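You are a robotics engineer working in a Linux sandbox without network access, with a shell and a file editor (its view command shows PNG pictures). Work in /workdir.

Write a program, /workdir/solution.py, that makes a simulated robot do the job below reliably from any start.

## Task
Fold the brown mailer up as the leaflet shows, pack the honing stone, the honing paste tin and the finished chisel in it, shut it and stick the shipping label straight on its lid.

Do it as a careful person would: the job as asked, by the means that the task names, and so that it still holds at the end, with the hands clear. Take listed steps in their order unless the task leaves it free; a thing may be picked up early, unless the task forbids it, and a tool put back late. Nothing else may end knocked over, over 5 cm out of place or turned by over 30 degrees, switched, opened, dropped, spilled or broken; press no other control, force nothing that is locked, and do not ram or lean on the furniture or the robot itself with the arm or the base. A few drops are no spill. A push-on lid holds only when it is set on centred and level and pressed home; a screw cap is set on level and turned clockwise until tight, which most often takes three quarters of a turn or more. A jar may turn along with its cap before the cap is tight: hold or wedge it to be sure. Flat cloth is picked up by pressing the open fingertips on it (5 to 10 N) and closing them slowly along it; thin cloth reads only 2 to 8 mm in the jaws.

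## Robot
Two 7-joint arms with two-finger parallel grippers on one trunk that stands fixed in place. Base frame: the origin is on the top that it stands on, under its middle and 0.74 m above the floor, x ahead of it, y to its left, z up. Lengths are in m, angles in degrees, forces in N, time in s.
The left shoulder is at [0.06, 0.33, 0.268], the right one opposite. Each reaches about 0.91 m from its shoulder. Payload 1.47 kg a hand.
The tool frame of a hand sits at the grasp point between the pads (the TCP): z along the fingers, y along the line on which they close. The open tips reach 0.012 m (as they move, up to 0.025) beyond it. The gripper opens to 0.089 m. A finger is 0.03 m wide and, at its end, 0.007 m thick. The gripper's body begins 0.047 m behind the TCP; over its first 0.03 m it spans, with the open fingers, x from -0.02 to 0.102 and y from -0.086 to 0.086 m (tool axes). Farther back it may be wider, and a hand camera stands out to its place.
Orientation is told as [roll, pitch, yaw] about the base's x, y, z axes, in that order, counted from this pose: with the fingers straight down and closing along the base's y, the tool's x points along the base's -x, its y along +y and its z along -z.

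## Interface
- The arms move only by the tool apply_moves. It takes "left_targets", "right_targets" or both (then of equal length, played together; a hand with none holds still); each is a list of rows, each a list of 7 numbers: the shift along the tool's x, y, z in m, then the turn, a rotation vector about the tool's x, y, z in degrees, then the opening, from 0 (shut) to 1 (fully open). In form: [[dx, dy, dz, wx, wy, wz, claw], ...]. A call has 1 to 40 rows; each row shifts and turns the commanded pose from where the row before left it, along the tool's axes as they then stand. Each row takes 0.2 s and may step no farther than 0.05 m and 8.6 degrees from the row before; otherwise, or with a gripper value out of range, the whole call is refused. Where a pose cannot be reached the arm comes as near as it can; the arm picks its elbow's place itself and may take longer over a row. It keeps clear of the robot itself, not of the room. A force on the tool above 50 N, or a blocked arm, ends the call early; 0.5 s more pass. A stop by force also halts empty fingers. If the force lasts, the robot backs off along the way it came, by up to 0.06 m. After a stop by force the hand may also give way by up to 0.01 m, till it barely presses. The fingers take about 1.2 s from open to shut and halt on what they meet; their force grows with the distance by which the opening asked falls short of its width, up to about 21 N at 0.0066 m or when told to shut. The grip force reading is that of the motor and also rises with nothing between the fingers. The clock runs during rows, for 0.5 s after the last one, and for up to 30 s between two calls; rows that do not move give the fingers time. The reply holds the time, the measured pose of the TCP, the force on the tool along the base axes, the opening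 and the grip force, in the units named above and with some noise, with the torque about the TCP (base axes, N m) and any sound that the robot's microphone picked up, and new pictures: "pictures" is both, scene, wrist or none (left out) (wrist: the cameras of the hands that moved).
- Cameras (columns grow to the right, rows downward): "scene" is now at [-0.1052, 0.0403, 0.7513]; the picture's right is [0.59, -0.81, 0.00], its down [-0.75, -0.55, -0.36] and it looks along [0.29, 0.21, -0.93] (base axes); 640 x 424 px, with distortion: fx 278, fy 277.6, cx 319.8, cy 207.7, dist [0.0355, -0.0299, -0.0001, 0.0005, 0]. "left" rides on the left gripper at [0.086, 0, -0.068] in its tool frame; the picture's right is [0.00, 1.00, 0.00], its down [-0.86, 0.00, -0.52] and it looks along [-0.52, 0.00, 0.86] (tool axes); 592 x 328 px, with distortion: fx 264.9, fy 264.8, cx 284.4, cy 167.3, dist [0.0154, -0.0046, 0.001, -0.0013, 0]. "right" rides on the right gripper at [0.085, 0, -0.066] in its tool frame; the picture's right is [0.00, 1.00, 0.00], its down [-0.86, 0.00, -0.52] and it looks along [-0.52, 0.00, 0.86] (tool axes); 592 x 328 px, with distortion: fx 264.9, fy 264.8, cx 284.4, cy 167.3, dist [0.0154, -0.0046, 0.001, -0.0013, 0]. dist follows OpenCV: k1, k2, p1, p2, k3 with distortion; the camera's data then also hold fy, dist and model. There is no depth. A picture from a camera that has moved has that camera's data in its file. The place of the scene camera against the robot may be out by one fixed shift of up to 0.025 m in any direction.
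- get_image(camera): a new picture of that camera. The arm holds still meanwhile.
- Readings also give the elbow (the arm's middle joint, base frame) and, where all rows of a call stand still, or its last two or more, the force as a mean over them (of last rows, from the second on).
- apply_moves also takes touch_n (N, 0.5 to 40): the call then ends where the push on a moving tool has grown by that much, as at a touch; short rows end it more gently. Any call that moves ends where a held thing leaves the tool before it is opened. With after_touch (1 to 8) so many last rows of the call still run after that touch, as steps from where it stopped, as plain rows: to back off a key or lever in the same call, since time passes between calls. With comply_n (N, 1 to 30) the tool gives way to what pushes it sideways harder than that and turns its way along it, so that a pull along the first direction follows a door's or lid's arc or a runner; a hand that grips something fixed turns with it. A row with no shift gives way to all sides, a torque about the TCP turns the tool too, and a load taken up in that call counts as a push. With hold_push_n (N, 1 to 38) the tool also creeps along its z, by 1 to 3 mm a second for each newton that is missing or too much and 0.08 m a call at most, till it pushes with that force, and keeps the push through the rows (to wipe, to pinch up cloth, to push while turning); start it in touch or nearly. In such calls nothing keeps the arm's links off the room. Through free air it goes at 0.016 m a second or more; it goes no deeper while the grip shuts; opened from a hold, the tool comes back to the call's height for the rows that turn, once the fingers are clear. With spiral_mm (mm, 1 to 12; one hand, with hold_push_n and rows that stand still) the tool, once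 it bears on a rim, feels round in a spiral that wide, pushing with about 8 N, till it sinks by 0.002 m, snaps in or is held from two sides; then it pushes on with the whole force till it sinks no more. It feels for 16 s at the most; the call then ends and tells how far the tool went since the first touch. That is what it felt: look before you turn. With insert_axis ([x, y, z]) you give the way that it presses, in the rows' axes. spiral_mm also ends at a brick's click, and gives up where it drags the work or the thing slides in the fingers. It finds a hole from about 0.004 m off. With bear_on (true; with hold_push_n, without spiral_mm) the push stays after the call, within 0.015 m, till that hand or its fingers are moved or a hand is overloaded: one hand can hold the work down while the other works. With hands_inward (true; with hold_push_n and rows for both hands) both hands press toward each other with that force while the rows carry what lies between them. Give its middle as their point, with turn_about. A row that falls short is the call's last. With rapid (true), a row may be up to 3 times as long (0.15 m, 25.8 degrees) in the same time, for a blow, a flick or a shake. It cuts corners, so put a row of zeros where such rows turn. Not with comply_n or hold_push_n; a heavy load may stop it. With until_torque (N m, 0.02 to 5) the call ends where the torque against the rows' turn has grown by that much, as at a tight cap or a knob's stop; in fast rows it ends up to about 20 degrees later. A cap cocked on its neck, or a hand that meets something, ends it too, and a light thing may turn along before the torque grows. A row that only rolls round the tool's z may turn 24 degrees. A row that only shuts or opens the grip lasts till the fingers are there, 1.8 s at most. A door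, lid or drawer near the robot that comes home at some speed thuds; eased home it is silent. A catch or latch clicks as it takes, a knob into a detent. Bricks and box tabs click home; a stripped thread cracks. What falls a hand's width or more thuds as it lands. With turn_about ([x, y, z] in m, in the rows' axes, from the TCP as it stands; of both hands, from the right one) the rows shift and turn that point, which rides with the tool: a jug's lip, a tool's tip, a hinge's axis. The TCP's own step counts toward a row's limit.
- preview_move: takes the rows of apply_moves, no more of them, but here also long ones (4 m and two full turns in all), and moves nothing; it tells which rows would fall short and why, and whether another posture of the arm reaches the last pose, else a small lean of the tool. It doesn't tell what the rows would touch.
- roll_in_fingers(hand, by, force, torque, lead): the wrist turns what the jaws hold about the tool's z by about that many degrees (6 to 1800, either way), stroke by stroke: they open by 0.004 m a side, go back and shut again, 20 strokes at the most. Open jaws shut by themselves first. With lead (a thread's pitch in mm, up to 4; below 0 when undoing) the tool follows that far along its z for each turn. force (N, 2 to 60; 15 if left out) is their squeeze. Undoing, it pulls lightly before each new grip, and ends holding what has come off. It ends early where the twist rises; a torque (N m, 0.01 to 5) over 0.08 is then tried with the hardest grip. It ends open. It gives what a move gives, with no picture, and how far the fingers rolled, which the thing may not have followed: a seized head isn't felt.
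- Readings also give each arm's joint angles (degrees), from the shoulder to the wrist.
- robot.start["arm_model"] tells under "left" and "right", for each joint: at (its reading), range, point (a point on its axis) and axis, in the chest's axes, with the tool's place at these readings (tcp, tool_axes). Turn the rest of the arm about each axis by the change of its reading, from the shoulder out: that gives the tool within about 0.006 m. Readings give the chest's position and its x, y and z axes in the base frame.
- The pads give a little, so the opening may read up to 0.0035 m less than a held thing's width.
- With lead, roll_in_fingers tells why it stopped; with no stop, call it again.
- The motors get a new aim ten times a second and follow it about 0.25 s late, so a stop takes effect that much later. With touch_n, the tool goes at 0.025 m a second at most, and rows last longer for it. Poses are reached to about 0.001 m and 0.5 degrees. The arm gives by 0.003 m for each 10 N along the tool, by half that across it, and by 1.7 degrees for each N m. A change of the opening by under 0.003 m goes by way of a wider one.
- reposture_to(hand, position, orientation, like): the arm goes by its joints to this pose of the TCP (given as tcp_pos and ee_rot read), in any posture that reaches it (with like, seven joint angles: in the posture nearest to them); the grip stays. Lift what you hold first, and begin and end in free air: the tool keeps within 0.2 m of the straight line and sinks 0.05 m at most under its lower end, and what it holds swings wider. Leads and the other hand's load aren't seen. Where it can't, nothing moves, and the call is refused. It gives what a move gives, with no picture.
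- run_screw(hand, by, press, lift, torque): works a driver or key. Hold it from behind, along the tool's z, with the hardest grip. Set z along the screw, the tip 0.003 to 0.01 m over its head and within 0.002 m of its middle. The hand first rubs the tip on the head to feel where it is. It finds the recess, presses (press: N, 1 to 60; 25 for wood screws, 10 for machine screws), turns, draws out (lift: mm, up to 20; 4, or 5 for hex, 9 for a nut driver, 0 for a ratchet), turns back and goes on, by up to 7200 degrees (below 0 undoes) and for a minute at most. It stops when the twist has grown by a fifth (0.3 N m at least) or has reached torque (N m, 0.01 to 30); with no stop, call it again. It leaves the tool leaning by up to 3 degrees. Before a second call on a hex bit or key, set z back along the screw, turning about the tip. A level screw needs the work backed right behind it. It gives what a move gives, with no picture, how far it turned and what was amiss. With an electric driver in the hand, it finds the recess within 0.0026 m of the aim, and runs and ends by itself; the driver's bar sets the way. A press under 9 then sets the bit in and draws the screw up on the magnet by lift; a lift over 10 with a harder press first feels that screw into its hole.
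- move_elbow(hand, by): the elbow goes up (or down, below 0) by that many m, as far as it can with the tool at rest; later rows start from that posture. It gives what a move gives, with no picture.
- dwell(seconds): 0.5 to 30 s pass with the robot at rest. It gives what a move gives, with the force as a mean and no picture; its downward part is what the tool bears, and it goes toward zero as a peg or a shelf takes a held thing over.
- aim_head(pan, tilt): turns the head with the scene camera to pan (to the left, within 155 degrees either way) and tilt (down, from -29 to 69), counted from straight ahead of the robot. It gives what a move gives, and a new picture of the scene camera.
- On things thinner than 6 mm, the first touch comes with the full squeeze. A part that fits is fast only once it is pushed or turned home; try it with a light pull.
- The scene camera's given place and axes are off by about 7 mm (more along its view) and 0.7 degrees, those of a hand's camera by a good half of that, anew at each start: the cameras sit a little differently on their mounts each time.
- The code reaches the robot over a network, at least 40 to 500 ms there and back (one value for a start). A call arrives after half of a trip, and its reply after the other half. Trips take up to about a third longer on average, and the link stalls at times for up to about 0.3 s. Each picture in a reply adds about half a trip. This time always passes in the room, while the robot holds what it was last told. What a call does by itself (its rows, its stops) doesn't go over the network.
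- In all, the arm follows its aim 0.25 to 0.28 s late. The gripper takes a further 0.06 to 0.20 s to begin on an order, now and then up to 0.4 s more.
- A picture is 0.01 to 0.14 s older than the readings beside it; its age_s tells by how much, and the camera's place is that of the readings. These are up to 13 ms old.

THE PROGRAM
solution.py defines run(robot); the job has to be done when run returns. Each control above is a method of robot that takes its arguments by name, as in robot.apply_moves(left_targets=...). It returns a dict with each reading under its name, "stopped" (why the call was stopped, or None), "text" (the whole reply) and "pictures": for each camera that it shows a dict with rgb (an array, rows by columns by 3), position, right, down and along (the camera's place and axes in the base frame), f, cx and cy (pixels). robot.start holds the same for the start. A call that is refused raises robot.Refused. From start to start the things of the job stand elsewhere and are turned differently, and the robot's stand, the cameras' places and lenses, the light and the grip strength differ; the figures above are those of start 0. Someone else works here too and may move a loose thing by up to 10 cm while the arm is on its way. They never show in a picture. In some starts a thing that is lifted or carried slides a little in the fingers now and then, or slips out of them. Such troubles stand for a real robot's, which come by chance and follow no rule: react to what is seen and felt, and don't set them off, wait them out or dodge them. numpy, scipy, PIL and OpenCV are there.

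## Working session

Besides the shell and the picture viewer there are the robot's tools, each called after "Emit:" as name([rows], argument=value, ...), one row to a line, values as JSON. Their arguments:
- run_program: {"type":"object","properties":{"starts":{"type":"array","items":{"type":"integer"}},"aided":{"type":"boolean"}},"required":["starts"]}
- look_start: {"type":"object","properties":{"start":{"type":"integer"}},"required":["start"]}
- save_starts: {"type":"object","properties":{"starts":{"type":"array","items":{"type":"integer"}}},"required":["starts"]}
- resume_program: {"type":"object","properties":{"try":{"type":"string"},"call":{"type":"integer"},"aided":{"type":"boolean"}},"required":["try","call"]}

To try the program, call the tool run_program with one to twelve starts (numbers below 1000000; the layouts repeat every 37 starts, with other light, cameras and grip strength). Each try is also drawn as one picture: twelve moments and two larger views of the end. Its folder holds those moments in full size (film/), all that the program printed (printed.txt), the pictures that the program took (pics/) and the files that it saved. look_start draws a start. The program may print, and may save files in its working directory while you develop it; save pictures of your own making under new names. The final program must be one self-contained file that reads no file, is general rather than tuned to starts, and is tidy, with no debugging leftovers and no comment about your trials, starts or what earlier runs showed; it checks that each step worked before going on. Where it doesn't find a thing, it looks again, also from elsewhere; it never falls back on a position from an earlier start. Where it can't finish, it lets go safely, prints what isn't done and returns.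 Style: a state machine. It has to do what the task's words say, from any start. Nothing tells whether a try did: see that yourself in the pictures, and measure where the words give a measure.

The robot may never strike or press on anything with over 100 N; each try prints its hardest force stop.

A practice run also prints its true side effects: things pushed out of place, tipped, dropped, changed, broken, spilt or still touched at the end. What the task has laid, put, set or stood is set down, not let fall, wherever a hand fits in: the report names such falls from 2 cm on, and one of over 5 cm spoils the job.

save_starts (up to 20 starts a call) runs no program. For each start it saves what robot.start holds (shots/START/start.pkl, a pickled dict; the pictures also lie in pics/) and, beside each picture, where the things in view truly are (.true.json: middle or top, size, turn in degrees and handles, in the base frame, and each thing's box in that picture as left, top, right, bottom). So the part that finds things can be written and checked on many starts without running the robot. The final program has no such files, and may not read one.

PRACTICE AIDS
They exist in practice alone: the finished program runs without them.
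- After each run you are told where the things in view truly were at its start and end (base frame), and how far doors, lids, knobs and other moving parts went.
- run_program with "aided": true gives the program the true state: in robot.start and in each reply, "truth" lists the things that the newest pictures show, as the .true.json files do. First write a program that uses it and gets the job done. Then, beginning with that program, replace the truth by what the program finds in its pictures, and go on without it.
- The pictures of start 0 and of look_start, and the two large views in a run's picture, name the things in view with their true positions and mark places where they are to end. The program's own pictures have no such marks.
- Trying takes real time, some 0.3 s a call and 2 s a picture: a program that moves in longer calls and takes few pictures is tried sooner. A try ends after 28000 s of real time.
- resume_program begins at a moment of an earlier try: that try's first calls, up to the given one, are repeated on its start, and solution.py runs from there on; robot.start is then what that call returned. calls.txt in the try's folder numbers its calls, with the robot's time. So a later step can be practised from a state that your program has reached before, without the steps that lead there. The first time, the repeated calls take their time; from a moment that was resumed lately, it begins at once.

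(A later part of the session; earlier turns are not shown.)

```bash
cd /workdir && cat solution.py dev.py; cat src/d_handling.py
```

```text
import sys
sys.path.insert(0,'/workdir')
from dev import *
def run(robot): Checked.drive(robot)
"""dev harness: loads src/*.py into one namespace, adds logging + truth"""
import sys, glob, time, pickle, os
for f in sorted(glob.glob('/workdir/src/*.py')): exec(compile(open(f).read(),f,'exec'),globals())
np.set_printoptions(precision=4,suppress=True,linewidth=220)
TRUTH={};REC=[]
class Spy:
    def __init__(s,robot):
        s._r=robot;REC.append(('start',{},{a:b for a,b in robot.start.items() if a not in('pictures','truth','text')}));s.start=robot.start;s.Refused=robot.Refused;s.n=0;s.take(robot.start);s.quiet=False
    def take(s,rep):
        for t in rep.get('truth') or []: TRUTH[t['name'].replace('brown mailer ','')]=t
    def __getattr__(s,name):
        f=getattr(s._r,name)
        def g(**k):
            s.n+=1;rep=f(**k);s.take(rep);REC.append((name,k,{a:b for a,b in rep.items() if a not in('pictures','truth','text')}));pickle.dump(REC,open('rec.pkl','wb'))
            fr=sys._getframe(1);names=[]
            while fr:
                if fr.f_code.co_name not in('call','play','together','move','shift','run','<lambda>','<module>','g') and ('/workdir' in fr.f_code.co_filename or 'solution' in fr.f_code.co_filename): names.append(f'{fr.f_code.co_name}:{fr.f_lineno}')
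                fr=fr.f_back
            hs=[h for h in HANDS if h+'_targets' in k or k.get('hand')==h or np.linalg.norm(rep.get(h+'_wrist_force',0))>2.5]
            extra=[l for l in rep['text'].split('\n') if not l.startswith(('left_','right_','time_s','chest','head','left joints','right joints','truth'))]
            ex=' | '.join(extra).replace("the force on the tool changed by as much as was asked; the commanded pose now lies on the row's line, as far along as the tool got",'touch')[:230]
            o=f"#{s.n} {rep.get('time_s',0):.0f}s {'<'.join(names[:2])} {name if name!='apply_moves' else ''}"
            for h in hs: o+=f" {h[0]}{np.round(np.array(rep[h+'_tcp_pos'])*1e3,1)} F={rep[h+'_wrist_force']} w={rep[h+'_gripper_width']*1e3:.1f}"+(f" T={rep[h+'_ft_torque']} q={np.round(rep[h+'_joint angles']).astype(int)}" if VERB[0] else '')+(f" ELBOW{rep[h+'_elbow'][2]:.2f}" if rep[h+'_elbow'][2]<0.3 else '')
            if rep.get('truth'):
                T=rep['truth'];o+=' '+str({SHORT(t['name']):t['now'] for t in T if 'now' in t and abs(t['now'])>0.9})+str([(t['centre'],t['yaw'],t['tilt']) for t in T if t['name']=='brown mailer'])
            print(o,ex);return rep
        return g
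VERB=[0];FORCE=False
def SHORT(n): return n.replace('brown mailer ','').replace('right ','+').replace('left ','-').replace(' wall','')
def log(): sys.stdout=open('log.txt','w',buffering=1)
def true_box():
    t=TRUTH['brown mailer'];R=turn(UP,t['yaw']-90);return vec(t['centre'][0],t['centre'][1],0),R[:,0],R[:,1]
def start_no(): return int(os.getcwd().split('start')[-1].split('_')[0].split('/')[0])
def ang(n): return TRUTH[n]['now']
TNAME={'front':'front wall','back':'back wall','lid':'lid','tuck':'tuck flap'}
for _s,_n in((1,'right'),(-1,'left')):
    for _k,_v in(('front ear','front ear'),('back ear','back ear'),('outer','outer wall'),('top','wall top'),('inner','inner wall'),('wing','lid wing')): TNAME[_k,_s]=_n+' '+_v
def true_mailer(things,old=None):
    T={t['name'].replace('brown mailer ',''):t for t in things}
    b=T.get('brown mailer')
    folds=dict(old.folds) if old else {}
    for k,v in TNAME.items():
        if v in T: folds[k]=T[v]['now']
    if b is None and old is None: return None
    x0=[*b['centre'][:2],b['yaw']-90] if b else [*old.centre[:2],old.facing]
    def res(p):
        m=Mailer(p[:2],p[2],folds);o=[(p[0]-x0[0])*(1 if b else .01),(p[1]-x0[1])*(1 if b else .01),(p[2]-x0[2])*(.001 if b else 1e-5)]
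        for k,v in TNAME.items():
            if v in T:
                R,sh=m.frame(PANELS[k][0]);out=R@PANELS[k][2];d=vec(*T[v]['pivot'])-(R@PANELS[k][1]+sh)
                if PANELS[k][0]=='base' or k[0] in('top','inner'): o+=list(d[:2])
                else: ax=np.cross(out,R[:,2]);o+=list((d-ax*(d@ax))[:2]*0.5)
        return o
    p=optimize.least_squares(res,x0,x_scale=[.001,.001,.3]).x
    return Mailer(p[:2],p[2],folds)
EDGE=[.405,.432,.48,.489,.426,.399,.372,.48,.354,.474,.489,.387,.435,.48,.381,.372,.435,.354,.399,.351,.411,.387,.381,.489,.432,.375,.36,.432,.369,.423,.441,.429,.351,.471,.432,.408,.42]
EDGE=[v+.006 for v in EDGE];EDGE[26]=.312
YMIN=[.72-.005*v for v in (226,255,277,213,232,305,305,228,242,274,265,262,226,305,305,228,305,232,270,320,300,320,230,305,305,305,232,262,222,305,262,222,305,228,228,262,228)]
def table_of(n): n%=37;return vec(EDGE[n],YMIN[n]+.01,YMIN[n]+1.2)
def item_of(t): return Item(t['name'],(t['centre'][0],t['centre'][1],max(0,t['centre'][2]-SIZES[t['name']][2]/2-.0005)),t['yaw'])
class Saving:
    def begin(s,name):
        n=s.rig.robot.n+getattr(s,'n0',0);print('STEP',name,'after call',n)
        d={k:v for k,v in s.__dict__.items() if k not in('rig','steps')};d['_rig']=(s.rig.aim,s.rig.grip,s.rig.loaded,s.rig.load,{k:v for k,v in s.rig.reply.items() if k!='pictures'})
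        d['tries']={**s.tries,name:s.tries[name]-1};d['n0']=n
        try: os.makedirs('states',exist_ok=True);pickle.dump(d,open(f'states/{n}.pkl','wb'))
        except Exception as e: print('nosave',e)
    @classmethod
    def load(c,robot,run,n):
        s=c.__new__(c);d=pickle.load(open(f'/workdir/runs/{run}/states/{n}.pkl','rb'));rg=d.pop('_rig');robot.start={**rg[4],**robot.start}
        s.latched=set();s.options=None;s.tray_seen=s.lid_home=False;s.__dict__.update(d);s.packed={k:v if isinstance(v,Item) else Item(k,v,90) for k,v in s.packed.items()};s.rig=Rig(robot);s.rig.edge=s.table[0] if s.table is not None else .5;s.rig.aim,s.rig.grip,s.rig.loaded,s.rig.load=rg[:4]
        if s.box: s.note_obstacles()
        return s
def sn(n): return n if isinstance(n,str) else ('+' if n[1]>0 else '-')+''.join(w[0] for w in n[0].split())
def diff(box,true,lim=3):
    d=true.local(box.centre)*1e3
    return f'({d[0]:4.1f},{d[1]:4.1f},{box.facing-true.facing:4.1f}) '+' '.join(f'{sn(n)}:{box.folds[n]:.0f}/{true.folds[n]:.0f}' for n in NAMES[1:] if abs(box.folds[n]-true.folds[n])>lim)
class Checked(Saving,Job):
    """the real program; logs how far what it sees is from the truth, if there is any"""
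    note=('survey',);things=()
    def snap(s,*names):
        P=[];s.things=[];s.group=getattr(s,'group',0)+1
        for c in names:
            P+=Job.snap(s,c);th=s.rig.reply.get('truth') or [];s.things+=th
            SHOTS.append((s.rig.robot.n,c,{k:v for k,v in s.rig.reply.items() if k not in('pictures','truth','text')},th,s.note,s.group))
        pickle.dump(SHOTS,open('shots.pkl','wb'));return P
    def observe(s,expected):
        s.note=('look',s.box.centre,s.box.facing,s.box.folds,expected,dict(s.busy),dict(s.settled));t=time.process_time()
        try: return Job.observe(s,expected)
        finally:
            print('LOOK',s.group,f'{time.process_time()-t:.1f}s',diff(s.box,true_mailer(s.things,s.box),4) if s.things else np.r_[s.box.centre[:2],s.box.facing],{sn(n):round(s.box.folds[n]) for n in expected or {}},'TIPPED'*s.box.tipped);s.note=('other',)
    def spot(s,name,pictures,doubtful=False):
        old=s.items.get(name);ok=Job.spot(s,name,pictures,doubtful);t={t['name']:t for t in s.things}.get('shipping label' if name=='feeder' else name)
        if not doubtful or s.items.get(name) is not old:
            c,f=s.feeder if name=='feeder' and ok else (s.items[name].centre,s.items[name].facing) if name in s.items else (s.box.at(*s.packed[name].centre),s.packed[name].facing+s.box.facing) if name in s.packed else (vec(0,0,0),0)
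            print('SPOT',s.group,name,ok,'doubtful'*doubtful,'packed'*(name in s.packed),c.round(3),round(f),t and ('err',((c-t['centre'])*1e3).round(0),round(wrap(f-t['yaw']+90*(name=='feeder'),180)),t['tilt']))
        return ok
    def slip(s,name,hand,place,rotation,pictures):
        r=Job.slip(s,name,hand,place,rotation,pictures);t={t['name']:t for t in s.things}.get('shipping label' if name=='label' else name);p,R=s.rig.pose(hand)
        print('SLIP',s.group,name,(r[0]*1e3).round(1),round(r[1],1),r[2],t and ('true',(((t['centre']-p)@R-place-(name!='label')*rotation@vec(0,0,t['size'][2]/2))*1e3).round(1),t['tilt'],t['yaw']))
        if name=='label' and FORCE and not getattr(s,'forced',0): s.forced=1;return r[0],5,True
        return r
    def spot_laid_label(s):
        ok=Job.spot_laid_label(s);t={t['name']:t for t in s.things}.get('shipping label')
        print('LABEL',ok,(s.box.local(s.label[0])*1e3).round(0),round(s.label[1]-s.box.facing,1),t and ('true',(s.box.local(vec(*t['centre']))*1e3).round(0),round(t['yaw']-90-s.box.facing),t['tilt'],t['foot_top_z']));return ok
    def plan_places(s):
        pickle.dump({k:c.__dict__ for k,c in s.cameras.items()},open('cams.pkl','wb'));print('TABLE',s.table,diff(s.box,true_mailer(s.things,s.box)) if s.things else '')
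        pickle.dump((s.box.centre,s.box.facing,s.table,s.feeder,{k:(v.centre,v.facing) for k,v in s.items.items()}),open('layout.pkl','wb'))
        t=time.process_time();Job.plan_places(s);print('PLAN',round(time.process_time()-t,1),s.front_side,s.base_lean,s.label_side,plan_text(s))
    def attempt(s,action,*a):
        def act(*a):
            try: action(*a)
            except Failed:
                import traceback;print('WHERE',[f'{f.name}:{f.lineno}' for f in traceback.extract_tb(sys.exc_info()[2])][1:],getattr(s.rig,'why',''));s.rig.why='';raise
        return Job.attempt(s,act,*a)
    @classmethod
    def drive(c,robot):
        log()
        if robot.start['time_s']>1:
            import json;run,n,*k=json.load(open('/workdir/resume.json'))[str(start_no())];print('RESUMED',run,n);j=c.load(Spy(robot),run,n);j.steps=k[0] if k else 999;j.run()
        else: c(Spy(robot)).run()
    def change_place(s):
        if s.options: Job.change_place(s);print('PLAN again',plan_text(s))
    def next_step(s):
        s.steps=getattr(s,'steps',999)-1
        return Job.next_step(s) if s.steps>=0 else None
    def run(s):
        try: Job.run(s)
        finally:
            L=open('log.txt').read().split('\n');sys.__stdout__.write(f"calls {s.rig.robot.n} cpu {time.process_time():.0f} "+' | '.join(l[:70] for l in L if l.startswith(('trouble','not done','gave up')))[:400]+'\n')
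SHOTS=[]
def plan_text(s): return ' '.join(f"{k[:2] if isinstance(k,str) else k[0][0]}({v[0].centre[0]:.2f},{v[0].centre[1]:.2f},{v[0].facing:.0f},s{v[1]},{s.costs[k]:.2f})" for k,v in s.places.items())
for _c in (Mailer,Item,Rig,Arm,Camera): _c.__module__='dev'


# ---------------------------------------------------------------- holding and letting go

class Handling:
    """Keeps track of what each hand is at, so that it can always get away."""

    def engage(self, hand, kind, opening=None, back=0.06):
        self.busy.pop(hand, None)
        self.busy[hand] = (kind, opening, back)

    def holds(self, hand, kind):
        return hand in self.busy and self.busy[hand][0] == kind

    def let_go(self, *hands):
        for hand in hands:
            if hand in self.busy:
                _, opening, back = self.busy.pop(hand)
                if opening is not None:
                    self.rig.set_grip(hand, opening)
                self.rig.load[hand] = np.zeros((0, 3))
                self.rig.withdraw(hand, back)

    def stand_by(self, *hands):
        """Takes hands out of the way, to where their cameras watch the mailer."""
        for hand in hands:
            self.let_go(hand)
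            if not self.places:
                self.go(hand, parked(hand))
                continue
            centre = self.box.centre
            post = view(vec(max(centre[0], 0.3) - 0.02, centre[1], 0.1), 52 * side_of(hand), 0.39, 52)
            if np.linalg.norm(post[0] - self.rig.aim[hand][0]) > 0.04:
                try:
                    self.note_obstacles()
                    self.rig.travel(hand, post)
                except NoWay:
                    self.go(hand, parked(hand))

    def go(self, hand, waypoint, then=(), carrying=False):
        """Takes a hand through free air; the other one makes way if it must and can."""
        self.note_obstacles()
        with contextlib.suppress(NoWay):
            return self.rig.travel(hand, waypoint, then, carrying)
        if other(hand) not in self.busy:
            with contextlib.suppress(NoWay):
                self.rig.travel(other(hand), parked(other(hand)))
                return self.rig.travel(hand, waypoint, then, carrying)
        return self.rig.travel(hand, waypoint, then, carrying, TIGHT_MARGINS)

    def reach(self, hand, kind, way, opening=None, back=0.06):
        """Brings a hand to the start of the way on which it is to work on something."""
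        self.let_go(hand)
        self.go(hand, way[0], way[1:])
        self.engage(hand, kind, opening, back)

    def grasp(self, hand, kind, way, opening=0.3):
        """Takes hold of the card at the start of that way, coming along the fingers."""
        self.reach(hand, kind, [backed(way[0], 0.04), *way], opening, 0.07)
        if self.rig.move(hand, way[:1], touch_n=9):
            raise Failed("a finger landed on the " + kind)
        self.rig.set_grip(hand, 0)
        if self.rig.width(hand) < 0.0015:
            raise Failed("the " + kind + " was not caught")

    def hold_down(self, hand, kind, waypoint, force, bias=0.0):
        if not self.holds(hand, kind):
            self.reach(hand, kind, [moved(waypoint, 0.018 * UP), waypoint], back=0.05)
            self.rig.press(hand, force, bias)

    def carry(self, hand, goal):
        """Slides the mailer over the table to goal, by the grip that this hand has on it."""
        way = carrying_path(self.rig.aim[hand], self.box, goal)
        self.rig.move(hand, [moved(pose, 0.0025 * UP) for pose in way] + way[-1:], step=0.02, swing=4)
        self.box = self.box.moved(goal.centre, goal.facing)
        self.look()

    def astray(self, stage, strict=False):
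        """Whether the mailer is off the place where that stage of the work has room; a second try is strict."""
        goal, slack = self.places[stage][0], 0.35 if strict or self.try_number > 1 else 1
        return np.linalg.norm(goal.centre - self.box.centre) > 0.02 * slack or abs(goal.facing - self.box.facing) > 5 * slack

    def bring(self, stage, side=None):
        """Sees that the mailer stands at the place for that stage; with side, that hand ends holding its front wall."""
        goal, box = self.places[stage][0], self.box
        if side is None and not self.astray(stage):
            return
        grips = [hand for hand in HANDS if self.holds(hand, "front wall") or (side is None and self.holds(hand, "side wall"))]
        hand = near_hand(side) if side else grips[0] if grips else min(HANDS, key=lambda hand: self.awkwardness(
            hand, carrying_path(holding(box, side_of(hand)), box, goal), self.rig.surroundings(self.feeder_points()), 0.02)[0].max())
        if hand not in grips:
            if not self.holds(other(hand), "flat side"):
                self.stand_by(other(hand))
            self.let_go(hand)
            box = self.look()
            angle = FRONT_HELD if box.folds["front"] > 78 else box.folds["front"]
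            self.grasp(hand, "front wall", carrying_path(holding(box, side_of(hand), angle, 0.4), box, goal), 0.4)
        self.stand_by(other(hand))
        if hand not in grips:
            self.look()
        if self.astray(stage):
            self.carry(hand, goal)
```

```bash
cd /workdir && cat src/c_paths.py; sed -n 1,141p src/a_core.py
```

```text
# ---------------------------------------------------------------- where the hands go on the mailer

def both_sides(folds):
    """Folds by panel; a name that both sides have stands for both."""
    return {name: angle for name in PANELS for kind, angle in folds.items() if kind in (name, name[0])}


def side_panels(side):
    return [(kind, side) for kind in ("outer", "top", "inner")]


STARTED = {"front": 47, "back": 24, "lid": 8}               # how the card comes to rest after each stage
WALLS_UP = both_sides({"front": 89, "back": 66, "lid": 4, "front ear": -30})
EARS_IN = WALLS_UP | both_sides({"back": 52, "front ear": 88, "back ear": 89})
TRAY = EARS_IN | both_sides({"back": 84, "lid": -14, "outer": 90, "top": 84, "inner": 95})
OPEN = TRAY | both_sides({"lid": -17, "wing": 87, "tuck": 52})
SHUT = OPEN | {"back": 87, "lid": 94, "tuck": 90}
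SIDE_X = 0.014                      # where along a side wall the fingers work
FRONT_HELD, BACK_HELD = 88, 86.5    # lower, a wall's ear blocks a side's top; past upright, the wall itself does


def on_base(box, side, lean):
    """The hand that holds the base down while the one on that side raises the front wall."""
    return tip_at(box.at(-0.018, (0.008 - 0.001 * lean) * side), tool_axes(side * box.y, -side * box.y, lean), 0)


def scoop_path(box, side):
    """The outer finger slips under the front wall's edge and lifts it."""
    crease, axes = box.on("base", FRONT, 0.06 * side), tool_axes(-side * box.y, box.x, 25)
    tips = [crease + (WALL + ahead) * box.x + 0.002 * UP for ahead in (0.008, -0.003)]
    tips += [crease + arc(box.x, angle, WALL, CARD / 2) + depth * axes[:, 2] for angle, depth in
             ((14, 0.007), (22, 0.008), (30, 0.01), (40, 0.014), (50, 0.021), (58, 0.028), (63, 0.033))]
    return [tip_at(tip, axes, 0.33, box.x) for tip in tips]


def on_front_wall(box, side, angle, grip=0.0):
    """A hand that has the front wall, at that angle, between its fingers."""
    return tip_at(box.on("base", FRONT, 0.06 * side) + arc(box.x, angle, 0.03),
                  tool_axes(-side * box.y, box.x, 90 - angle), grip)


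def base_lifted(box, side, tilt):
    """That hand, as it tips the base up about the back crease."""
    place, axes, grip = turned(on_front_wall(box, side, 65 - tilt * 2 / 3), box.on("base", BACK, 0), turn(-box.y, tilt))
    return place + 0.003 * sin(tilt) * UP, axes, grip


def on_flat_lid(box, side):
    return tip_at(box.at(-0.15, 0.07 * side, 0.005), tool_axes(side * box.y, side * box.y, 12), 0)


def on_flat_side(box, side):
    return tip_at(box.at(0.003, 0.185 * side), tool_axes(box.x, side * box.y, 39), 0)


def righting_path(box, side):
    """The same hand brings a mailer that has tipped over back down by that side."""
    axes, clear = on_flat_side(box, side)[1], 1 + 22 / box.folds["back"]
    return [box.rocked(part).against(("inner", side), 0.01, 0.195 * side, axes, face=1) for part in np.linspace(clear, 6 / box.folds["back"], 8)]


def front_path(box, side):
    """A finger lays the front wall over the base; the last waypoint is that of a firm crease."""
    rows = np.vstack([keyframes([(min(box.folds["front"] - 10, 70), 0.036), (85, 0.046), (120, 0.05), (140, 0.054)], 16), (160, 0.055)])
    return [box.folded({"front": angle}).against("front", FRONT + reach, 0.088 * side, tool_axes(box.x)) for angle, reach in rows]


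def easing_path(box, side):
    """From within, the same finger takes the creased wall back to just short of upright, where it stays."""
    return [box.folded({"front": angle}).against("front", FRONT + 0.05, 0.06 * side, tool_axes(box.x), face=1)
            for angle in (105, FRONT_HELD, FRONT_HELD, FRONT_HELD, 100)]


def back_path(box, side):
    """A finger lifts the lid by that wing, and slides down it to lay the back wall over the base."""
    axes, rest, way = tool_axes(side * box.y), box.folds["back"], []
    for back, lid, reach, y in keyframes([(rest - 8, box.folds["lid"] - 3, 0.115, 0.131), ((rest + 85) / 2, 13, 0.146, 0.131),
                                          (85, 17, 0.15, 0.131), (107, 20, 0.14, 0.126), (120, 12, 0.1, 0.104),
                                          (131, 4, 0.066, 0.088), (142, 0, 0.054, 0.085)], 25):
        name = ("wing", side) if y > WING + 0.007 else "lid" if reach > WALL else "back"
        way.append(box.folded({"back": back, "lid": lid}).against(name, BACK - reach, y * side, axes))
    return way


def holding(box, side, angle=FRONT_HELD, grip=0.0):
    """The hand on that side when it holds the front wall, at that angle, out of the other hand's way."""
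    return tip_at(box.on("base", FRONT, 0.03 * side) + arc(box.x, angle, 0.024),
                  turn(box.y, 90 - angle) @ tool_axes(side * box.y, side * box.y, 22), grip)


def carrying_path(grip, box, goal):
    """A hand with that grip on the mailer slides it to goal."""
    return [moved(turned(grip, box.centre, turn(UP, (goal.facing - box.facing) * part)), (goal.centre - box.centre) * part)
            for part in np.linspace(0, 1, 6)]


def ear_path(box, end, side):
    """A finger turns an ear right round; at the back the hand leans out of the way of the lid and its wing."""
    name, way = ("front ear" if end > 0 else "back ear", side), []
    table = [(0, 90, 14), (168, 90, 14)] if end > 0 else [(0, 89, 49), (45, 81, 50), (88, 73, 37), (132, 66, 21), (176, 56, 18)]
    for angle, bearing, lean in keyframes(table, 21):
        axes = tool_axes(box.x, cos(bearing) * box.x + sin(bearing) * side * box.y, lean)
        way.append(box.folded({name: angle}).against(name, end * 0.087, side * (EAR + 0.04), axes))
    behind = 0.014 + 0.057 * sin(max(0, -box.folds[name]))
    return [(way[0][0] + end * behind * box.x, *way[0][1:])] + way


def on_back_ear(box, side, back, grip=0.0, fold=90):
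    """A hand that has that ear between its fingers, with the back wall at that angle."""
    bent = box.folded({"back": back, ("back ear", side): fold})
    rotation = bent.frame(("back ear", side))[0]
    axes = framed(side * rotation[:, 1], rotation[:, 0]) @ turn(EY, -31)
    return tip_at(bent.on(("back ear", side), BACK - 0.02, side * (EAR + 0.033)), axes, grip)


def under_side(box, side):
    return tip_at(box.at(SIDE_X, side * (SIDE_REACH - 0.019), 0.02), tool_axes(box.x, side * box.y, 45), 0)


def raising_path(box, side):
    """The inner finger lifts the side and lays it over the ears."""
    way, inward, names = [], -side * box.y, side_panels(side)
    least = np.minimum(vec(*(box.folds[name] for name in names)) - (20, 4, 4), (88, 70, 20))
    for *folds, reach, lean, grip in keyframes([
            (14, 6, 6, 0.04, 45, 0), (50, 8, 8, 0.04, 42, 0), (88, 10, 10, 0.04, 32, 0.3),
            (91, 45, 15, 0.041, 30, 0.72), (91, 70, 20, 0.041, 26, 0.72)], 21):
        bent, grip = box.folded(dict(zip(names, np.maximum(folds, least)))), max(grip, np.interp(least[1], (10, 45), (0, 0.72)))
        way.append(bent.against(("inner", side), SIDE_X, side * (INNER + reach), tool_axes(box.x, -inward, lean), grip, inward))
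    return way


def curled_path(box, side):
    """A side that has sprung out stays curled: it is taken between the fingers, and the outer one sets it upright."""
    name, outward = ("outer", side), side * box.y
    way = [box.folded({name: angle}).against(name, SIDE_X, side * (SIDE + 0.038), tool_axes(box.x, outward, min(50, 112 - angle)), 0.6, outward)
           for angle in np.linspace(min(box.folds[name], 90) - 3, 90, 10)]
    return [backed(way[0], 0.03), *way]


def side_path(box, side):
    """The side is upright at the eleventh waypoint. Then the inner finger rolls its end down, while the outer one backs the wall."""
    curled, inward = box.folds["top", side] + box.folds["inner", side] > 80, -side * box.y
    way = (curled_path if curled else raising_path)(box, side)
    for down, reach, lean in keyframes([(8, 0.043, 24), (28, 0.048, 17), (48, 0.053, 8), (66, 0.057, 0)], 16):
        bent = box.folded({("outer", side): 90, ("top", side): 90, ("inner", side): down})
        tip = bent.on(("inner", side), SIDE_X, side * (INNER + reach), -CARD / 2)
        grip = (SIDE + CARD / 2 - side * box.local(tip)[1]) / cos(lean) / SPAN
        way.append(tip_at(tip, tool_axes(box.x, -inward, lean), grip, inward))
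    return way


def on_side_wall(box, side, grip=0.1):
    """A hand that has a rolled side between its fingers."""
    return tip_at(box.at(SIDE_X, side * EAR, 0.011), tool_axes(box.x), grip)


def on_side_top(box, side):
    return tip_at(box.at(SIDE_X, side * EAR, 0.066), tool_axes(box.x, side * box.y, 10), 0)


def lid_back_path(box, side):
    """A finger bends the lid back. It pushes above the ear that is held, so that the mailer is not slewed."""
    axes = tool_axes(side * box.y, side * box.y, 20)
    return [box.folded({"lid": angle}).against("tuck", -0.278, -0.07 * side, axes, face=1)
            for angle in np.linspace(box.folds["lid"] + 10, -42, 9)]


def on_wing(box, side, lid, angle, grip=0.0):
    bent = box.folded({"lid": lid, ("wing", side): angle})
    rotation = bent.frame(("wing", side))[0]
    return tip_at(bent.on(("wing", side), -0.198, side * 0.132), framed(side * rotation[:, 1], rotation[:, 0]) @ turn(EY, -12), grip)


def pinch_path(box, side):
    """From the side, one finger lays the wing against the lid while the other comes to back the lid."""
    way, lid = [], box.frame("lid")[0]
    normal, axes = lid[:, 2], framed(side * box.y, lid[:, 0]) @ turn(EY, -55)
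    for angle, spare in keyframes([(box.folds["wing", side] - 14, 0.014), (90, 0.012), (125, 0.004), (160, 0)], 13):
        place = box.folded({("wing", side): angle}).against(("wing", side), -0.198, side * (WING + 0.039), axes, 0.4, normal)[0]
        pad = place + tip_offset(axes, 0.4, normal)
        way.append(tip_at(pad, axes, ((pad - box.on("lid", LID, 0, -CARD / 2)) @ normal + spare) / SPAN, normal))
    return [moved(way[0], 0.025 * side * box.y), *way]


def on_tuck(box, side, lid, angle, grip=0.0):
    bent = box.folded({"lid": lid, "tuck": angle})
    return tip_at(bent.on("tuck", TUCK - 0.027, side * 0.03), framed(side * box.y, bent.frame("tuck")[0][:, 0]), grip)


def tuck_path(box, side, table, count):
    """A fingertip leads the tuck. Rows of the table: the lid's slope, the tuck's fold, the hand's lean."""
    return [box.folded({"lid": 180 - box.folds["back"] - slope, "tuck": tuck}).against(
                "tuck", TUCK - 0.035, 0.01 * side, tool_axes(side * box.y, box.x, lean), 0.47, box.x)
            for slope, tuck, lean in keyframes(table, count)]


def lowering_path(box, side):
    rest, tuck = 180 - box.folds["back"] - box.folds["lid"], box.folds["tuck"]
    return tuck_path(box, side, [(rest + 6, tuck - 8, 0), (min(86, rest - 8), tuck + 10, 5), (min(58, rest - 12), 76, 14)], 11)


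def entering_path(box, side, spare):
    """On from there till the tuck's edge is behind the front wall, with the finger by spare farther in than it need be."""
    slope = 180 - box.folds["back"] - box.folds["lid"]
    way = tuck_path(box.folded({"back": 90}), side, [(slope + 1, 80, 14), (min(43, slope + 1), 99, 21), (31, 109, 30), (20, 103, 28)], 16)
    return [moved(pose, -spare * part * box.x) for pose, part in zip(way, np.interp(range(16), (0, 8, 12, 15), (0, 1, 1, 0.4)))]


def on_lid(box, side, slope, lean, grip):
    """The same hand, as its other finger bears on the lid."""
    return box.folded({"back": 90, "lid": 90 - slope}).against(
        "lid", TUCK + 0.03, 0.01 * side, tool_axes(side * box.y, box.x, lean), grip, -box.x)


def backstop(box, side, behind):
    """Open fingers behind the back wall, which keep the tray from sliding."""
    return tip_at(box.at(BACK - 0.015 - behind, 0.022 * side, 0.042), tool_axes(-box.x, -box.x + side * box.y, 17), 0.7)
import contextlib
import re

import cv2
import numpy as np
from scipy import ndimage, optimize, spatial
from scipy.spatial.transform import Rotation

HANDS = ("left", "right")
EX, EY, UP = np.eye(3)
SPAN = 0.089                        # full opening of a gripper
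HOME_AXES = np.diag([-1.0, 1.0, -1.0])
SHOULDER = {"left": np.array([0.06, 0.33, 0.268]), "right": np.array([0.06, -0.33, 0.268])}
STILL = [(None,)]                   # a waypoint that stays where it is


class Failed(Exception):
    """A step could not be done, or its check showed that it did not work."""


class NoWay(Failed):
    """No free way was found for a hand."""


# ---------------------------------------------------------------- geometry

def vec(*values):
    return np.array(values, float)


def unit(v):
    return np.asarray(v, float) / np.linalg.norm(v)


def turn(axis, degrees):
    return Rotation.from_rotvec(np.radians(degrees) * unit(axis)).as_matrix()


def sin(degrees):
    return np.sin(np.radians(degrees))


def cos(degrees):
    return np.cos(np.radians(degrees))


def heading(v):
    return float(np.degrees(np.arctan2(v[1], v[0])))


def wrap(degrees, period=360.0):
    return (degrees + period / 2) % period - period / 2


def keyframes(table, count):
    """Evenly spaced rows between the rows of a table."""
    table = np.array(table, float)
    at = np.linspace(0, len(table) - 1, count)
    return np.stack([np.interp(at, np.arange(len(table)), column) for column in table.T], 1)


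def level(degrees):
    """The level direction with that heading."""
    return vec(cos(degrees), sin(degrees), 0)


def framed(x, z):
    return np.stack([x, np.cross(z, x), z], 1)


def tool_axes(camera_side, lean_to=None, lean=0.0):
    """Fingers down, camera toward camera_side, then the wrist leaned toward lean_to."""
    axes = framed(level(heading(camera_side)), -UP)
    return axes if lean_to is None else turn(np.cross(UP, lean_to), lean) @ axes


def tip_reach(grip):
    """How far the fingertips stand beyond the TCP at this opening."""
    return np.interp(grip, [0, .12, .25, .38, .5, .62, .75, .88, 1],
                     [24.3, 24.9, 25.1, 24.8, 23.8, 22.1, 19.6, 16.2, 12.3]) / 1000


def tip_offset(axes, grip, side=None):
    """From the TCP to midway between the tips, or to the pad's end of the finger that lies toward side."""
    across = 0.0 if side is None else np.sign(axes[:, 1] @ side) * grip * SPAN / 2
    return axes @ vec(0, across, tip_reach(grip))


def tip_at(point, axes, grip, side=None):
    """The waypoint that puts that tip at point."""
    return point - tip_offset(axes, grip, side), axes, grip


def moved(waypoint, by):
    return waypoint[0] + by, *waypoint[1:]


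def backed(waypoint, by):
    """That waypoint, drawn back along the fingers."""
    return moved(waypoint, -by * waypoint[1][:, 2])


def turned(waypoint, pivot, rotation):
    return pivot + rotation @ (waypoint[0] - pivot), rotation @ waypoint[1], *waypoint[2:]


def view(target, bearing, distance, slant):
    """The waypoint at which a hand's camera looks at target from that bearing, slant degrees off the vertical."""
    axes = tool_axes(level(bearing), level(bearing), slant - 31)
    eye = target + distance * (sin(slant) * level(bearing) + cos(slant) * UP)
    return eye - axes @ vec(0.086, 0, -0.068), axes, None


def parked(hand):
    """Well out to its side, a hand looks down on that part of the table."""
    return view(vec(0.2, 0.48 * side_of(hand), 0), 25 * side_of(hand), 0.46, 38)


def hand_points(grip):
    """Points on the fingers and the body of a hand, in its tool frame."""
    half, reach = grip * SPAN * 500, tip_reach(grip) * 1000
    finger = [(x, half + y, s) for x in (-15, -5, 5, 15) for y in (0, 6) for s in range(0, 39, 2)]
    back = [(half + 13, s) for s in range(8, 49, 2)] + [(half + 13 + 3.5 * k, 48 + k) for k in range(1, 11)]
    finger += [(x, y, s) for x in (-7, 7) for y, s in back + [(half + 48, 65), (half + 48, 72)]]
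    points = [(x, side * y, reach - s) for x, y, s in finger for side in (1, -1)]
    for xs, y, zs in (((-28, 37), 52, (-46, -156)), ((-55, -30), 18, (-81, -118)), ((72, 115), 20, (-64, -101))):
        points += [(x, across, z) for x in np.linspace(*xs, 4) for across in np.linspace(-y, y, 5) for z in np.linspace(*zs, 6)]
    return np.array(points) / 1000


def other(hand):
    return "right" if hand == "left" else "left"


def side_of(hand):
    return 1 if hand == "left" else -1


def near_hand(side):
    """The hand on that side of the mailer."""
    return "left" if side > 0 else "right"
```

```bash
cd /workdir && cat src/ac_rig.py; sed -n 1,110p src/i_seeing.py
```

```text
# ---------------------------------------------------------------- moving

MARGINS = vec(0.035, 0.02, 0.018, 0.0)          # that an arm keeps in free air: see Rig.gaps
TIGHT_MARGINS = vec(0.012, 0.008, 0.004, -0.008)        # where there is no way with those
JOINT_WEIGHTS = vec(30, 30, 20, 25, 15, 15, 6)   # steps to the radian, when a way is looked over
LEAST_GAPS = vec(-0.012, -1, -0.018, -0.02)     # and at its work; the balls are larger than the arm


def rows_of(start, waypoints, step, swing):
    """One pose per row. A waypoint is (position, axes, grip); what is left out or None stays."""
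    (position, axes, grip), poses = start, []
    for waypoint in waypoints:
        given = (*waypoint, None, None)[:3]
        goal, goal_axes, grip = (old if new is None else new for new, old in zip(given, (position, axes, grip)))
        spin = Rotation.from_matrix(axes.T @ goal_axes).as_rotvec()
        rows = max(np.linalg.norm(goal - position) / step, np.degrees(np.linalg.norm(spin)) / swing)
        rows = max(1, int(np.ceil(rows - 1e-6)))
        for part in np.arange(1, rows + 1) / rows:
            poses.append((position + (goal - position) * part, axes @ Rotation.from_rotvec(spin * part).as_matrix(), grip))
        position, axes = goal, goal_axes
    return poses


class Rig:
    """The robot, with the commanded pose of each hand kept in the base frame."""

    def __init__(self, robot):
        self.robot = robot
        self.reply = robot.start
        self.arms = {hand: Arm(hand, robot.start) for hand in HANDS}
        self.aim, self.grip = {}, {}
        self.loaded = set()         # hands whose commanded pose has crept away in a force-controlled move
        self.load = {hand: np.zeros((0, 3)) for hand in HANDS}      # points of what a hand carries, in its tool frame
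        self.edge = 0.5             # of the table, ahead of the robot
        self.clicks = 0             # heard so far
        self.keep_off()
        for hand in HANDS:
            self.resync(hand)
            self.grip[hand] = float(np.clip(self.width(hand) / SPAN, 0, 1))

    def call(self, name, **arguments):
        reply = getattr(self.robot, name)(**arguments)
        self.clicks += str(reply.get("heard")).count("click")
        self.reply = {**self.reply, **reply}
        return self.reply

    def pose(self, hand):
        axes = Rotation.from_euler("xyz", self.reply[hand + "_ee_rot"], degrees=True).as_matrix()
        return vec(*self.reply[hand + "_tcp_pos"]), axes @ HOME_AXES

    def joints(self, hand):
        return np.radians(self.reply[hand + "_joint angles"])

    def balls(self, hand):
        return self.arms[hand].balls(self.joints(hand)[None], self.width(hand) / SPAN)

    def width(self, hand):
        return self.reply[hand + "_gripper_width"]

    def force(self, hand):
        return vec(*self.reply[hand + "_wrist_force"])

    def tip(self, hand, side=None):
        position, axes = self.pose(hand)
        return position + tip_offset(axes, self.width(hand) / SPAN, side)

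    def resync(self, hand):
        self.aim[hand] = self.pose(hand)

    def play(self, paths, step=0.045, swing=8.4, carrying=False, **options):
        """Runs waypoints for one or both hands. Returns why the move ended early, or None.
        Card that slips off the fingers ends it only when they are carrying."""
        plans = {hand: rows_of((*self.aim[hand], self.grip[hand]), path, step, swing) for hand, path in paths.items()}
        length = max(len(plan) for plan in plans.values())
        for hand, plan in plans.items():
            self.check(hand, plan)
        for plan in plans.values():
            plan += plan[-1:] * (length - len(plan))
        for first in range(0, length, 40):
            targets = {}
            for hand, plan in plans.items():
                rows = targets[hand + "_targets"] = []
                for goal, goal_axes, grip in plan[first:first + 40]:
                    position, axes = self.aim[hand]
                    spin = np.degrees(Rotation.from_matrix(axes.T @ goal_axes).as_rotvec())
                    rows.append([float(v) for v in (*(axes.T @ (goal - position)), *spin, grip)])
                    self.aim[hand], self.grip[hand] = (goal, goal_axes), grip
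            reply = self.call("apply_moves", **targets, **options)
            short = np.array(re.findall(r"short by ([\d.]+) m and ([\d.]+) degrees", reply["text"]), float).reshape(-1, 2)
            reason = reply["stopped"] or ("out of reach" if (short > (0.006, 6)).any() else None)
            for hand in plans:
                if "hold_push_n" in options:
                    self.loaded.add(hand)
                if reason or len(short) or hand in self.loaded:
                    self.resync(hand)
                if "hold_push_n" not in options:
                    self.loaded.discard(hand)
            if reason and "held thing left" in reason and not carrying:
                row = re.search(r"row (\d+)", reason)
                rest = first + int(row[1]) - 1 if row else min(first + 40, length) - 1
                return self.play({hand: plan[rest:] for hand, plan in plans.items()}, step, swing, **options)
            if reason:
                return reason
        return None

    def check(self, hand, poses):
        """Refuses poses on which the arm would come to harm."""
        postures, reached = self.arms[hand].follow(self.joints(hand)[None], poses)
        if not reached.all():
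            raise NoWay("a pose is out of the " + hand + " arm's reach")
        gaps = self.gaps(hand, postures[0], poses[-1][2])
        if (gaps.min(0) < np.minimum(gaps[0] - 0.004, LEAST_GAPS)).any():
            self.why = gaps[0], gaps.min(0)  #DEBUG
            raise NoWay("the " + hand + " arm has no room for a move")

    def together(self, paths, **options):
        """As play, where nothing but a touch that was asked for may end the move. Tells whether one did."""
        reason = self.play(paths, **options)
        if reason and "changed by as much as was asked" not in reason:
            raise (NoWay if reason == "out of reach" or "robot's body" in reason else Failed)("a move ended early: " + reason)
        return bool(reason)

    def move(self, hand, waypoints, **options):
        return self.together({hand: waypoints}, **options)

    def shift(self, hand, by, grip=None, **options):
        return self.move(hand, [(self.aim[hand][0] + by, None, grip)], **options)

    def set_grip(self, hand, grip):
        return self.move(hand, [(None, None, grip)])

    def withdraw(self, hand, by):
        """Draws a hand back along its fingers, or as nearly so as the arm can."""
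        back = -self.aim[hand][1][:, 2]
        for direction, part in ((back, 1), (back + UP, 1), (UP, 1), (back, 0.5), (UP, 0.5)):
            try:
                return self.shift(hand, part * by * unit(direction))
            except NoWay:
                continue
        return None

    def travel(self, hand, goal, then=(), carrying=False, margins=MARGINS):
        """Brings a hand to goal through free air, in a posture from which it can go on along the waypoints then."""
        start = (*self.aim[hand], self.grip[hand])
        goal = rows_of(start, [goal], 9, 360)[-1]
        lifted, first = self.clear_of(hand, self.joints(hand), start)
        for posture in self.postures_for(hand, goal, then):
            hover, last = self.clear_of(hand, posture, goal)
            way = carrying and self.way_between(hand, first, last, margins, self.edge - 0.015)
            way = way or self.way_between(hand, first, last, margins)
            if way is not None:
                break
        else:
            raise NoWay("no free way was found for the " + hand + " hand")
        if lifted is not start:
            self.move(hand, [lifted], carrying=carrying)
        way = np.vstack([self.arms[hand].stops(a, b) for a, b in zip(way, way[1:])])
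        places, axes = self.arms[hand].chain(way)[:2]
        places[-1], axes[-1] = hover[:2]
        for posture, pose in zip(way, zip(places, axes)):
            self.swing(hand, posture, pose, carrying)
        if hover is not goal or goal[2] != start[2]:
            self.move(hand, [hover, goal], carrying=carrying)

    def swing(self, hand, posture, pose, carrying):
        """Goes straight to a posture, joint by joint; where the robot will not, the hand takes that way in rows."""
        orientation = Rotation.from_matrix(pose[1] @ HOME_AXES).as_euler("xyz", degrees=True)
        for _ in range(2):
            try:
                reason = self.call("reposture_to", hand=hand, position=pose[0].tolist(), orientation=orientation.tolist(),
                                   like=np.degrees(posture).tolist())["stopped"]
            except self.robot.Refused:
                places, axes = self.arms[hand].chain(np.linspace(self.joints(hand), posture, 16)[1:-1])[:2]
                self.move(hand, [*zip(places, axes), pose], carrying=carrying)
                return
            self.loaded.discard(hand)
            self.aim[hand] = self.pose(hand) if reason else pose
            if not reason:
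                return
            if carrying or "held thing left" not in reason:
                break
        raise Failed("a move ended early: " + reason)

    def postures_for(self, hand, goal, then):
        """The postures in which the arm can take a pose and the waypoints after it; the roomiest first."""
        arm, swivels = self.arms[hand], vec(0, 25, -25, 50, -50)
        joints, off = arm.natural(np.tile(goal[0], (5, 1)), np.tile(goal[1], (5, 1, 1)), swivels)
        postures, reached = arm.follow(joints, [goal] + rows_of(goal, then, 0.06, 15))
        gaps = np.array([self.gaps(hand, row[1:], goal[2]).min(0) for row in postures])
        room = np.minimum(gaps - MARGINS, 0.02)[:, [0, 2, 3]].sum(1) - 0.0001 * np.abs(swivels)
        fit = reached.all(1) & (off < 0.003) & (gaps >= LEAST_GAPS + 0.004).all(1)
        self.why = fit.sum(), reached.all(1).sum(), gaps[room.argmax()].round(3), self.gaps(hand, postures[room.argmax(), 1:], goal[2]).argmin(0)  #DEBUG
        return [postures[k, 1] for k in np.argsort(-room) if fit[k]][:2]

    def clear_of(self, hand, posture, pose):
        """The nearest pose above or behind this one in which the hand has room all round, and its posture."""
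        options = []
        for direction in (UP, -pose[1][:, 2], unit(UP + 2 * side_of(hand) * EY)):
            poses = [pose] + [(pose[0] + by * direction, *pose[1:]) for by in np.arange(0.015, 0.22, 0.015)]
            (postures,), (reached,) = self.arms[hand].follow(posture[None], poses)
            gaps = np.minimum(*(self.gaps(hand, postures[1:], grip) for grip in (pose[2], self.grip[hand])))
            fit = np.logical_and.accumulate(reached & (gaps >= np.minimum(gaps[0] - 0.002, LEAST_GAPS + 0.004)).all(1))
            room = np.where(fit, np.minimum(gaps - MARGINS, 0.005) @ vec(0.5, 1, 0.5, 0) - 0.0004 * np.arange(len(gaps)), -1)
            end = room.argmax()
            options.append((room[end] + 3 * gaps[:end + 1, 1].min(), poses[end], postures[end + 1]))
        return max(options, key=lambda option: option[0])[1:]

    def way_between(self, hand, first, last, margins, bound=np.inf):
        """Postures from first to last, with room for the arm on the straight way from each to the next, and with the
        hand no farther ahead than bound; or None. Trees of such ways are grown from both ends till they meet."""
        arm, ends = self.arms[hand], np.array([first, last])
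        end_places, end_gaps = arm.chain(ends)[0], self.gaps(hand, ends, self.grip[hand])

        def farthest(a, b):
            """How far the arm gets on the way from a to b."""
            postures = np.linspace(a, b, int(np.abs(b - a) @ JOINT_WEIGHTS) + 3)
            places = arm.chain(postures)[0]
            away = 0.15 * np.linalg.norm(places[:, None] - end_places, axis=2)
            needed = np.minimum(margins, (end_gaps - 0.005 + away[..., None]).min(1))
            free = (self.gaps(hand, postures, self.grip[hand]) >= needed).all(1)
            free &= places[:, 0] < max(bound, end_places[:, 0].max() + 0.01)
            return b if free.all() else postures[max(0, free.argmin() - 3)]

        def grow(tree, toward):
            branch = tree[np.linalg.norm((np.array([way[-1] for way in tree]) - toward) * JOINT_WEIGHTS, axis=1).argmin()]
            end = farthest(branch[-1], toward)
            if np.abs(end - branch[-1]).max() < 0.05 and end is not toward:
                return branch
            tree.append(branch + [end])
            return tree[-1]

        if farthest(first, last) is last:
            return [first, last]
        trees = [[first]], [[last]]
        for number, posture in enumerate(arm.sample(ends, 400)):
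            way = grow(trees[number % 2], posture)
            rest = grow(trees[1 - number % 2], way[-1])
            if rest[-1] is way[-1]:
                way = (way + rest[-2::-1])[::-1 if number % 2 else 1]
                for at in range(len(way)):
                    seen = (k for k in range(len(way) - 1, at + 1, -1) if farthest(way[at], way[k]) is way[k])
                    del way[at + 1:next(seen, at + 1)]
                return way
        return None

    def lift_elbow(self, hand):
        """Brings up an elbow that has sunk to one side, while the hand stays."""
        arm, (position, axes) = self.arms[hand], self.pose(hand)
        postures = np.vstack([self.joints(hand), arm.natural(position[None], axes[None])[0]])
        sunk = np.diff(arm.chain(postures)[2][:, 3, 2])[0]
        gaps = self.gaps(hand, postures, self.grip[hand])
        if sunk > 0.008 and (gaps[1] > np.minimum(gaps[0], MARGINS) - 0.002).all():
            self.call("move_elbow", hand=hand, by=float(sunk))

    def gaps(self, hand, postures, grip):
        """For each posture, as in MARGINS: the arm's distance from the other one, the hand's and the arm's from what
        stands about, and its ease."""
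        arm = self.arms[hand]
        centres, radii = balls = arm.balls(postures, grip)
        places, axes = arm.chain(postures)[:2]
        centres = np.concatenate([places[:, None] + self.load[hand] @ axes.transpose(0, 2, 1), centres], 1)
        radii, split = np.r_[np.full(len(self.load[hand]), 0.015), radii], len(self.load[hand]) + HAND_BALLS
        about = self.obstacles.query(centres[:, :-UPPER_ARM_BALLS], distance_upper_bound=0.15)[0]
        about = np.minimum(about, centres[:, :-UPPER_ARM_BALLS, 2]) - radii[:-UPPER_ARM_BALLS]
        hard = self.hard.query(balls[0][:, :HAND_BALLS], distance_upper_bound=0.15)[0] - balls[1][:HAND_BALLS] - 0.008
        return np.stack([balls_gap((centres, radii), self.balls(other(hand))), about[:, :split].min(1),
                         np.c_[about[:, split:], hard].min(1), arm.ease(postures, balls, self.edge)], 1)

    def surroundings(self, *point_sets):
        return spatial.cKDTree(np.vstack([TRUNK, LEAFLET + self.edge * EX, *point_sets]))

    def keep_off(self, *point_sets, hard=np.zeros((0, 3))):
        """Notes what stands about. A hand at its work may touch these, but not the hard one."""
        self.obstacles, self.hard = self.surroundings(*point_sets), spatial.cKDTree(hard)

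    def push(self, hand, waypoints, direction, force, **options):
        """Runs waypoints while the hand keeps up a force along direction."""
        axis = [float(v) for v in self.aim[hand][1].T @ unit(direction)]
        return self.move(hand, waypoints, hold_push_n=force, insert_axis=axis, **options)

    def press(self, hand, force, bias=0.0):
        """From just above a surface: down to the touch, then a push that lasts while the other hand works.
        The arm pushes askew at first; that is taken out, but for the sideways force bias."""
        if not self.shift(hand, -0.03 * UP, touch_n=4, step=0.005):
            raise Failed("nothing was felt under the holding hand")
        self.push(hand, STILL * 3, -UP, force / 2, bear_on=True)
        for ahead, wanted in ((1.7, 0), (1, bias), (1, bias)):
            askew = ahead * self.force(hand) * vec(1, 1, 0) + wanted
            if ahead > 1 or np.linalg.norm(askew) > 2:
                self.push(hand, [(self.aim[hand][0] + 0.00055 * part * askew,) for part in (0.5, 1, 1)], -UP, force, bear_on=True)


# ---------------------------------------------------------------- looking

SURVEY_VIEWS = (-25, 0.36, 40), (100, 0.36, 25), (40, 0.3, 25)      # bearing, distance and slant, for the left hand
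ENOUGH = {STONE: 0.35, TIN: 0.35, CHISEL: 0.3, "feeder": 0.65, "label": 0.6}        # of a thing must be seen to count


class Seeing:
    """Keeps what is known of the table up to date."""

    def snap(self, *names):
        """New pictures of these cameras."""
        hulls = {hand: np.c_[centres[0], radii] for hand in HANDS for centres, radii in [self.rig.balls(hand)]}
        return [Picture(self.cameras[name], self.rig.call("get_image", camera=name)["pictures"][name],
                        np.vstack([FEET_BALLS] + [hulls[hand][HAND_BALLS * (hand == name):] for hand in HANDS])) for name in names]

    def snap_from(self, hand, waypoint):
        """As a list, the hand's picture from there; none if it cannot get there."""
        try:
            self.go(hand, waypoint)
        except NoWay:
            return []
        return self.snap(hand)

    def tour(self, near):
        """Pictures from one place after another, all over the table; first of the part near that y."""
        for y in sorted(np.linspace(self.table[1] + 0.15, self.table[2] - 0.15, 5), key=lambda y: abs(y - near)):
            hand = near_hand(y)
            self.stand_by(other(hand))
            self.let_go(hand)
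            for x, bearing, slant in ((0.24, 0, 30), (0.15, 70, 30)):
                yield self.snap_from(hand, view(vec(x, y, 0), bearing * side_of(hand), 0.4, slant)) + self.snap("scene")

    def survey(self):
        """Finds the flat blank, fits the cameras to it, finds everything else and plans the work."""
        self.cameras = {"scene": Camera((0.015, 0.015, 0.017), 0.7)} | {hand: Camera((0.003, 0.003, 0.005), 0.4) for hand in HANDS}
        self.rig.call("aim_head", pan=0, tilt=69)
        for hand in sorted(HANDS, key=lambda hand: -side_of(hand) * self.rig.pose(hand)[0][1]):
            self.go(hand, parked(hand))
        pictures = self.snap("scene", *HANDS)
        if self.try_number > 1:
            pictures += [picture for more in self.tour(0) for picture in more[:-1]]
        box = rough_blank(pictures)
        for hand in HANDS:
            for bearing, distance, slant in SURVEY_VIEWS:
                pictures += self.snap_from(hand, view(box.at(-0.04, 0), bearing * side_of(hand), distance, slant))
            self.go(hand, parked(hand))
        box, support = calibrated_blank(box, pictures)
        if support < 0.15:
            raise Failed("the mailer was not found")
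        self.box, self.table = box, table_bounds(pictures, box)
        self.rig.edge = self.table[0]
        self.settle({name: 0 for name in box.folds if name not in ("front", "back", "lid")})
        for name in (*ITEMS, "feeder"):
            self.search(name, pictures)
        self.plan_places()

    def observe(self, expected):
        """Sees how the mailer stands, after work that should have brought the expected folds, and if things were moved."""
        self.unsettle(*expected)
        before, pictures = self.box.folded(self.settled), self.snap("scene", *HANDS)
        may_tip = before.folded(expected).folds["back"] > 6 and not any(self.is_rolled(side) for side in SIDES)
        box, support = track_mailer(before, expected, self.settled, pictures, may_tip)
        self.box = box if support > 0.06 else before.folded(expected)
        if self.box is not box:
            raise Failed("the mailer is not seen as it should be")
        if box.folds["lid"] < 30:
            for name in [*self.items, *self.packed]:
                self.spot(name, pictures, doubtful=True)
        self.note_obstacles()

    def look(self, expected=None):
        """Observes in the course of a step, which ends here if the mailer has tipped over or got away."""
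        before = self.box
        self.observe(expected or {})
        box, pressing = self.box, any(self.holds(hand, kind) for hand in HANDS for kind in ("base", "flat side", "side top"))
        if box.tipped:
            raise Failed("the mailer has tipped over backward")
        if pressing and np.linalg.norm(box.at(0, 0.1) - before.at(0, 0.1)) + 0.002 * abs(box.facing - before.facing) > 0.025:
            raise Failed("the mailer has moved under the holding hand")
        return box

    def settle(self, folds):
        """Notes folds that are known, and that stay as they are till they are worked on."""
        self.settled |= folds
        self.box = self.box.folded(folds)

    def unsettle(self, *names):
        self.settled = {name: fold for name, fold in self.settled.items() if name not in names}

    def search_mailer(self):
        """Looks for a mailer that is not where it was, all over the table."""
        pictures = self.snap("scene", *HANDS)
        for more in self.tour(self.box.centre[1]):
            pictures = pictures[:3] + more
            pose = best_pose(*template(self.box, pictures[0].eye - self.box.centre),
                             [(picture, picture.evidence("card")) for picture in pictures], (0.28, 0, 0), (0.2, 0.5, 60), 0.04)[0]
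            box, support = track_mailer(self.box.moved(pose[:2], pose[2]), {}, self.settled, pictures, self.box.folds["back"] > 10)
            if support > 0.12:
                self.box = box
                return
        raise Failed("the mailer was not found")

    def on_table(self, place):
        return -0.08 < place[0] < self.table[0] + 0.01 and self.table[1] - 0.02 < place[1] < self.table[2] + 0.02

    def spot(self, name, pictures, doubtful=False):
        """Notes where an item or the feeder is, if the pictures show it; from doubtful ones, only if it has moved."""
        if name == "feeder":
```

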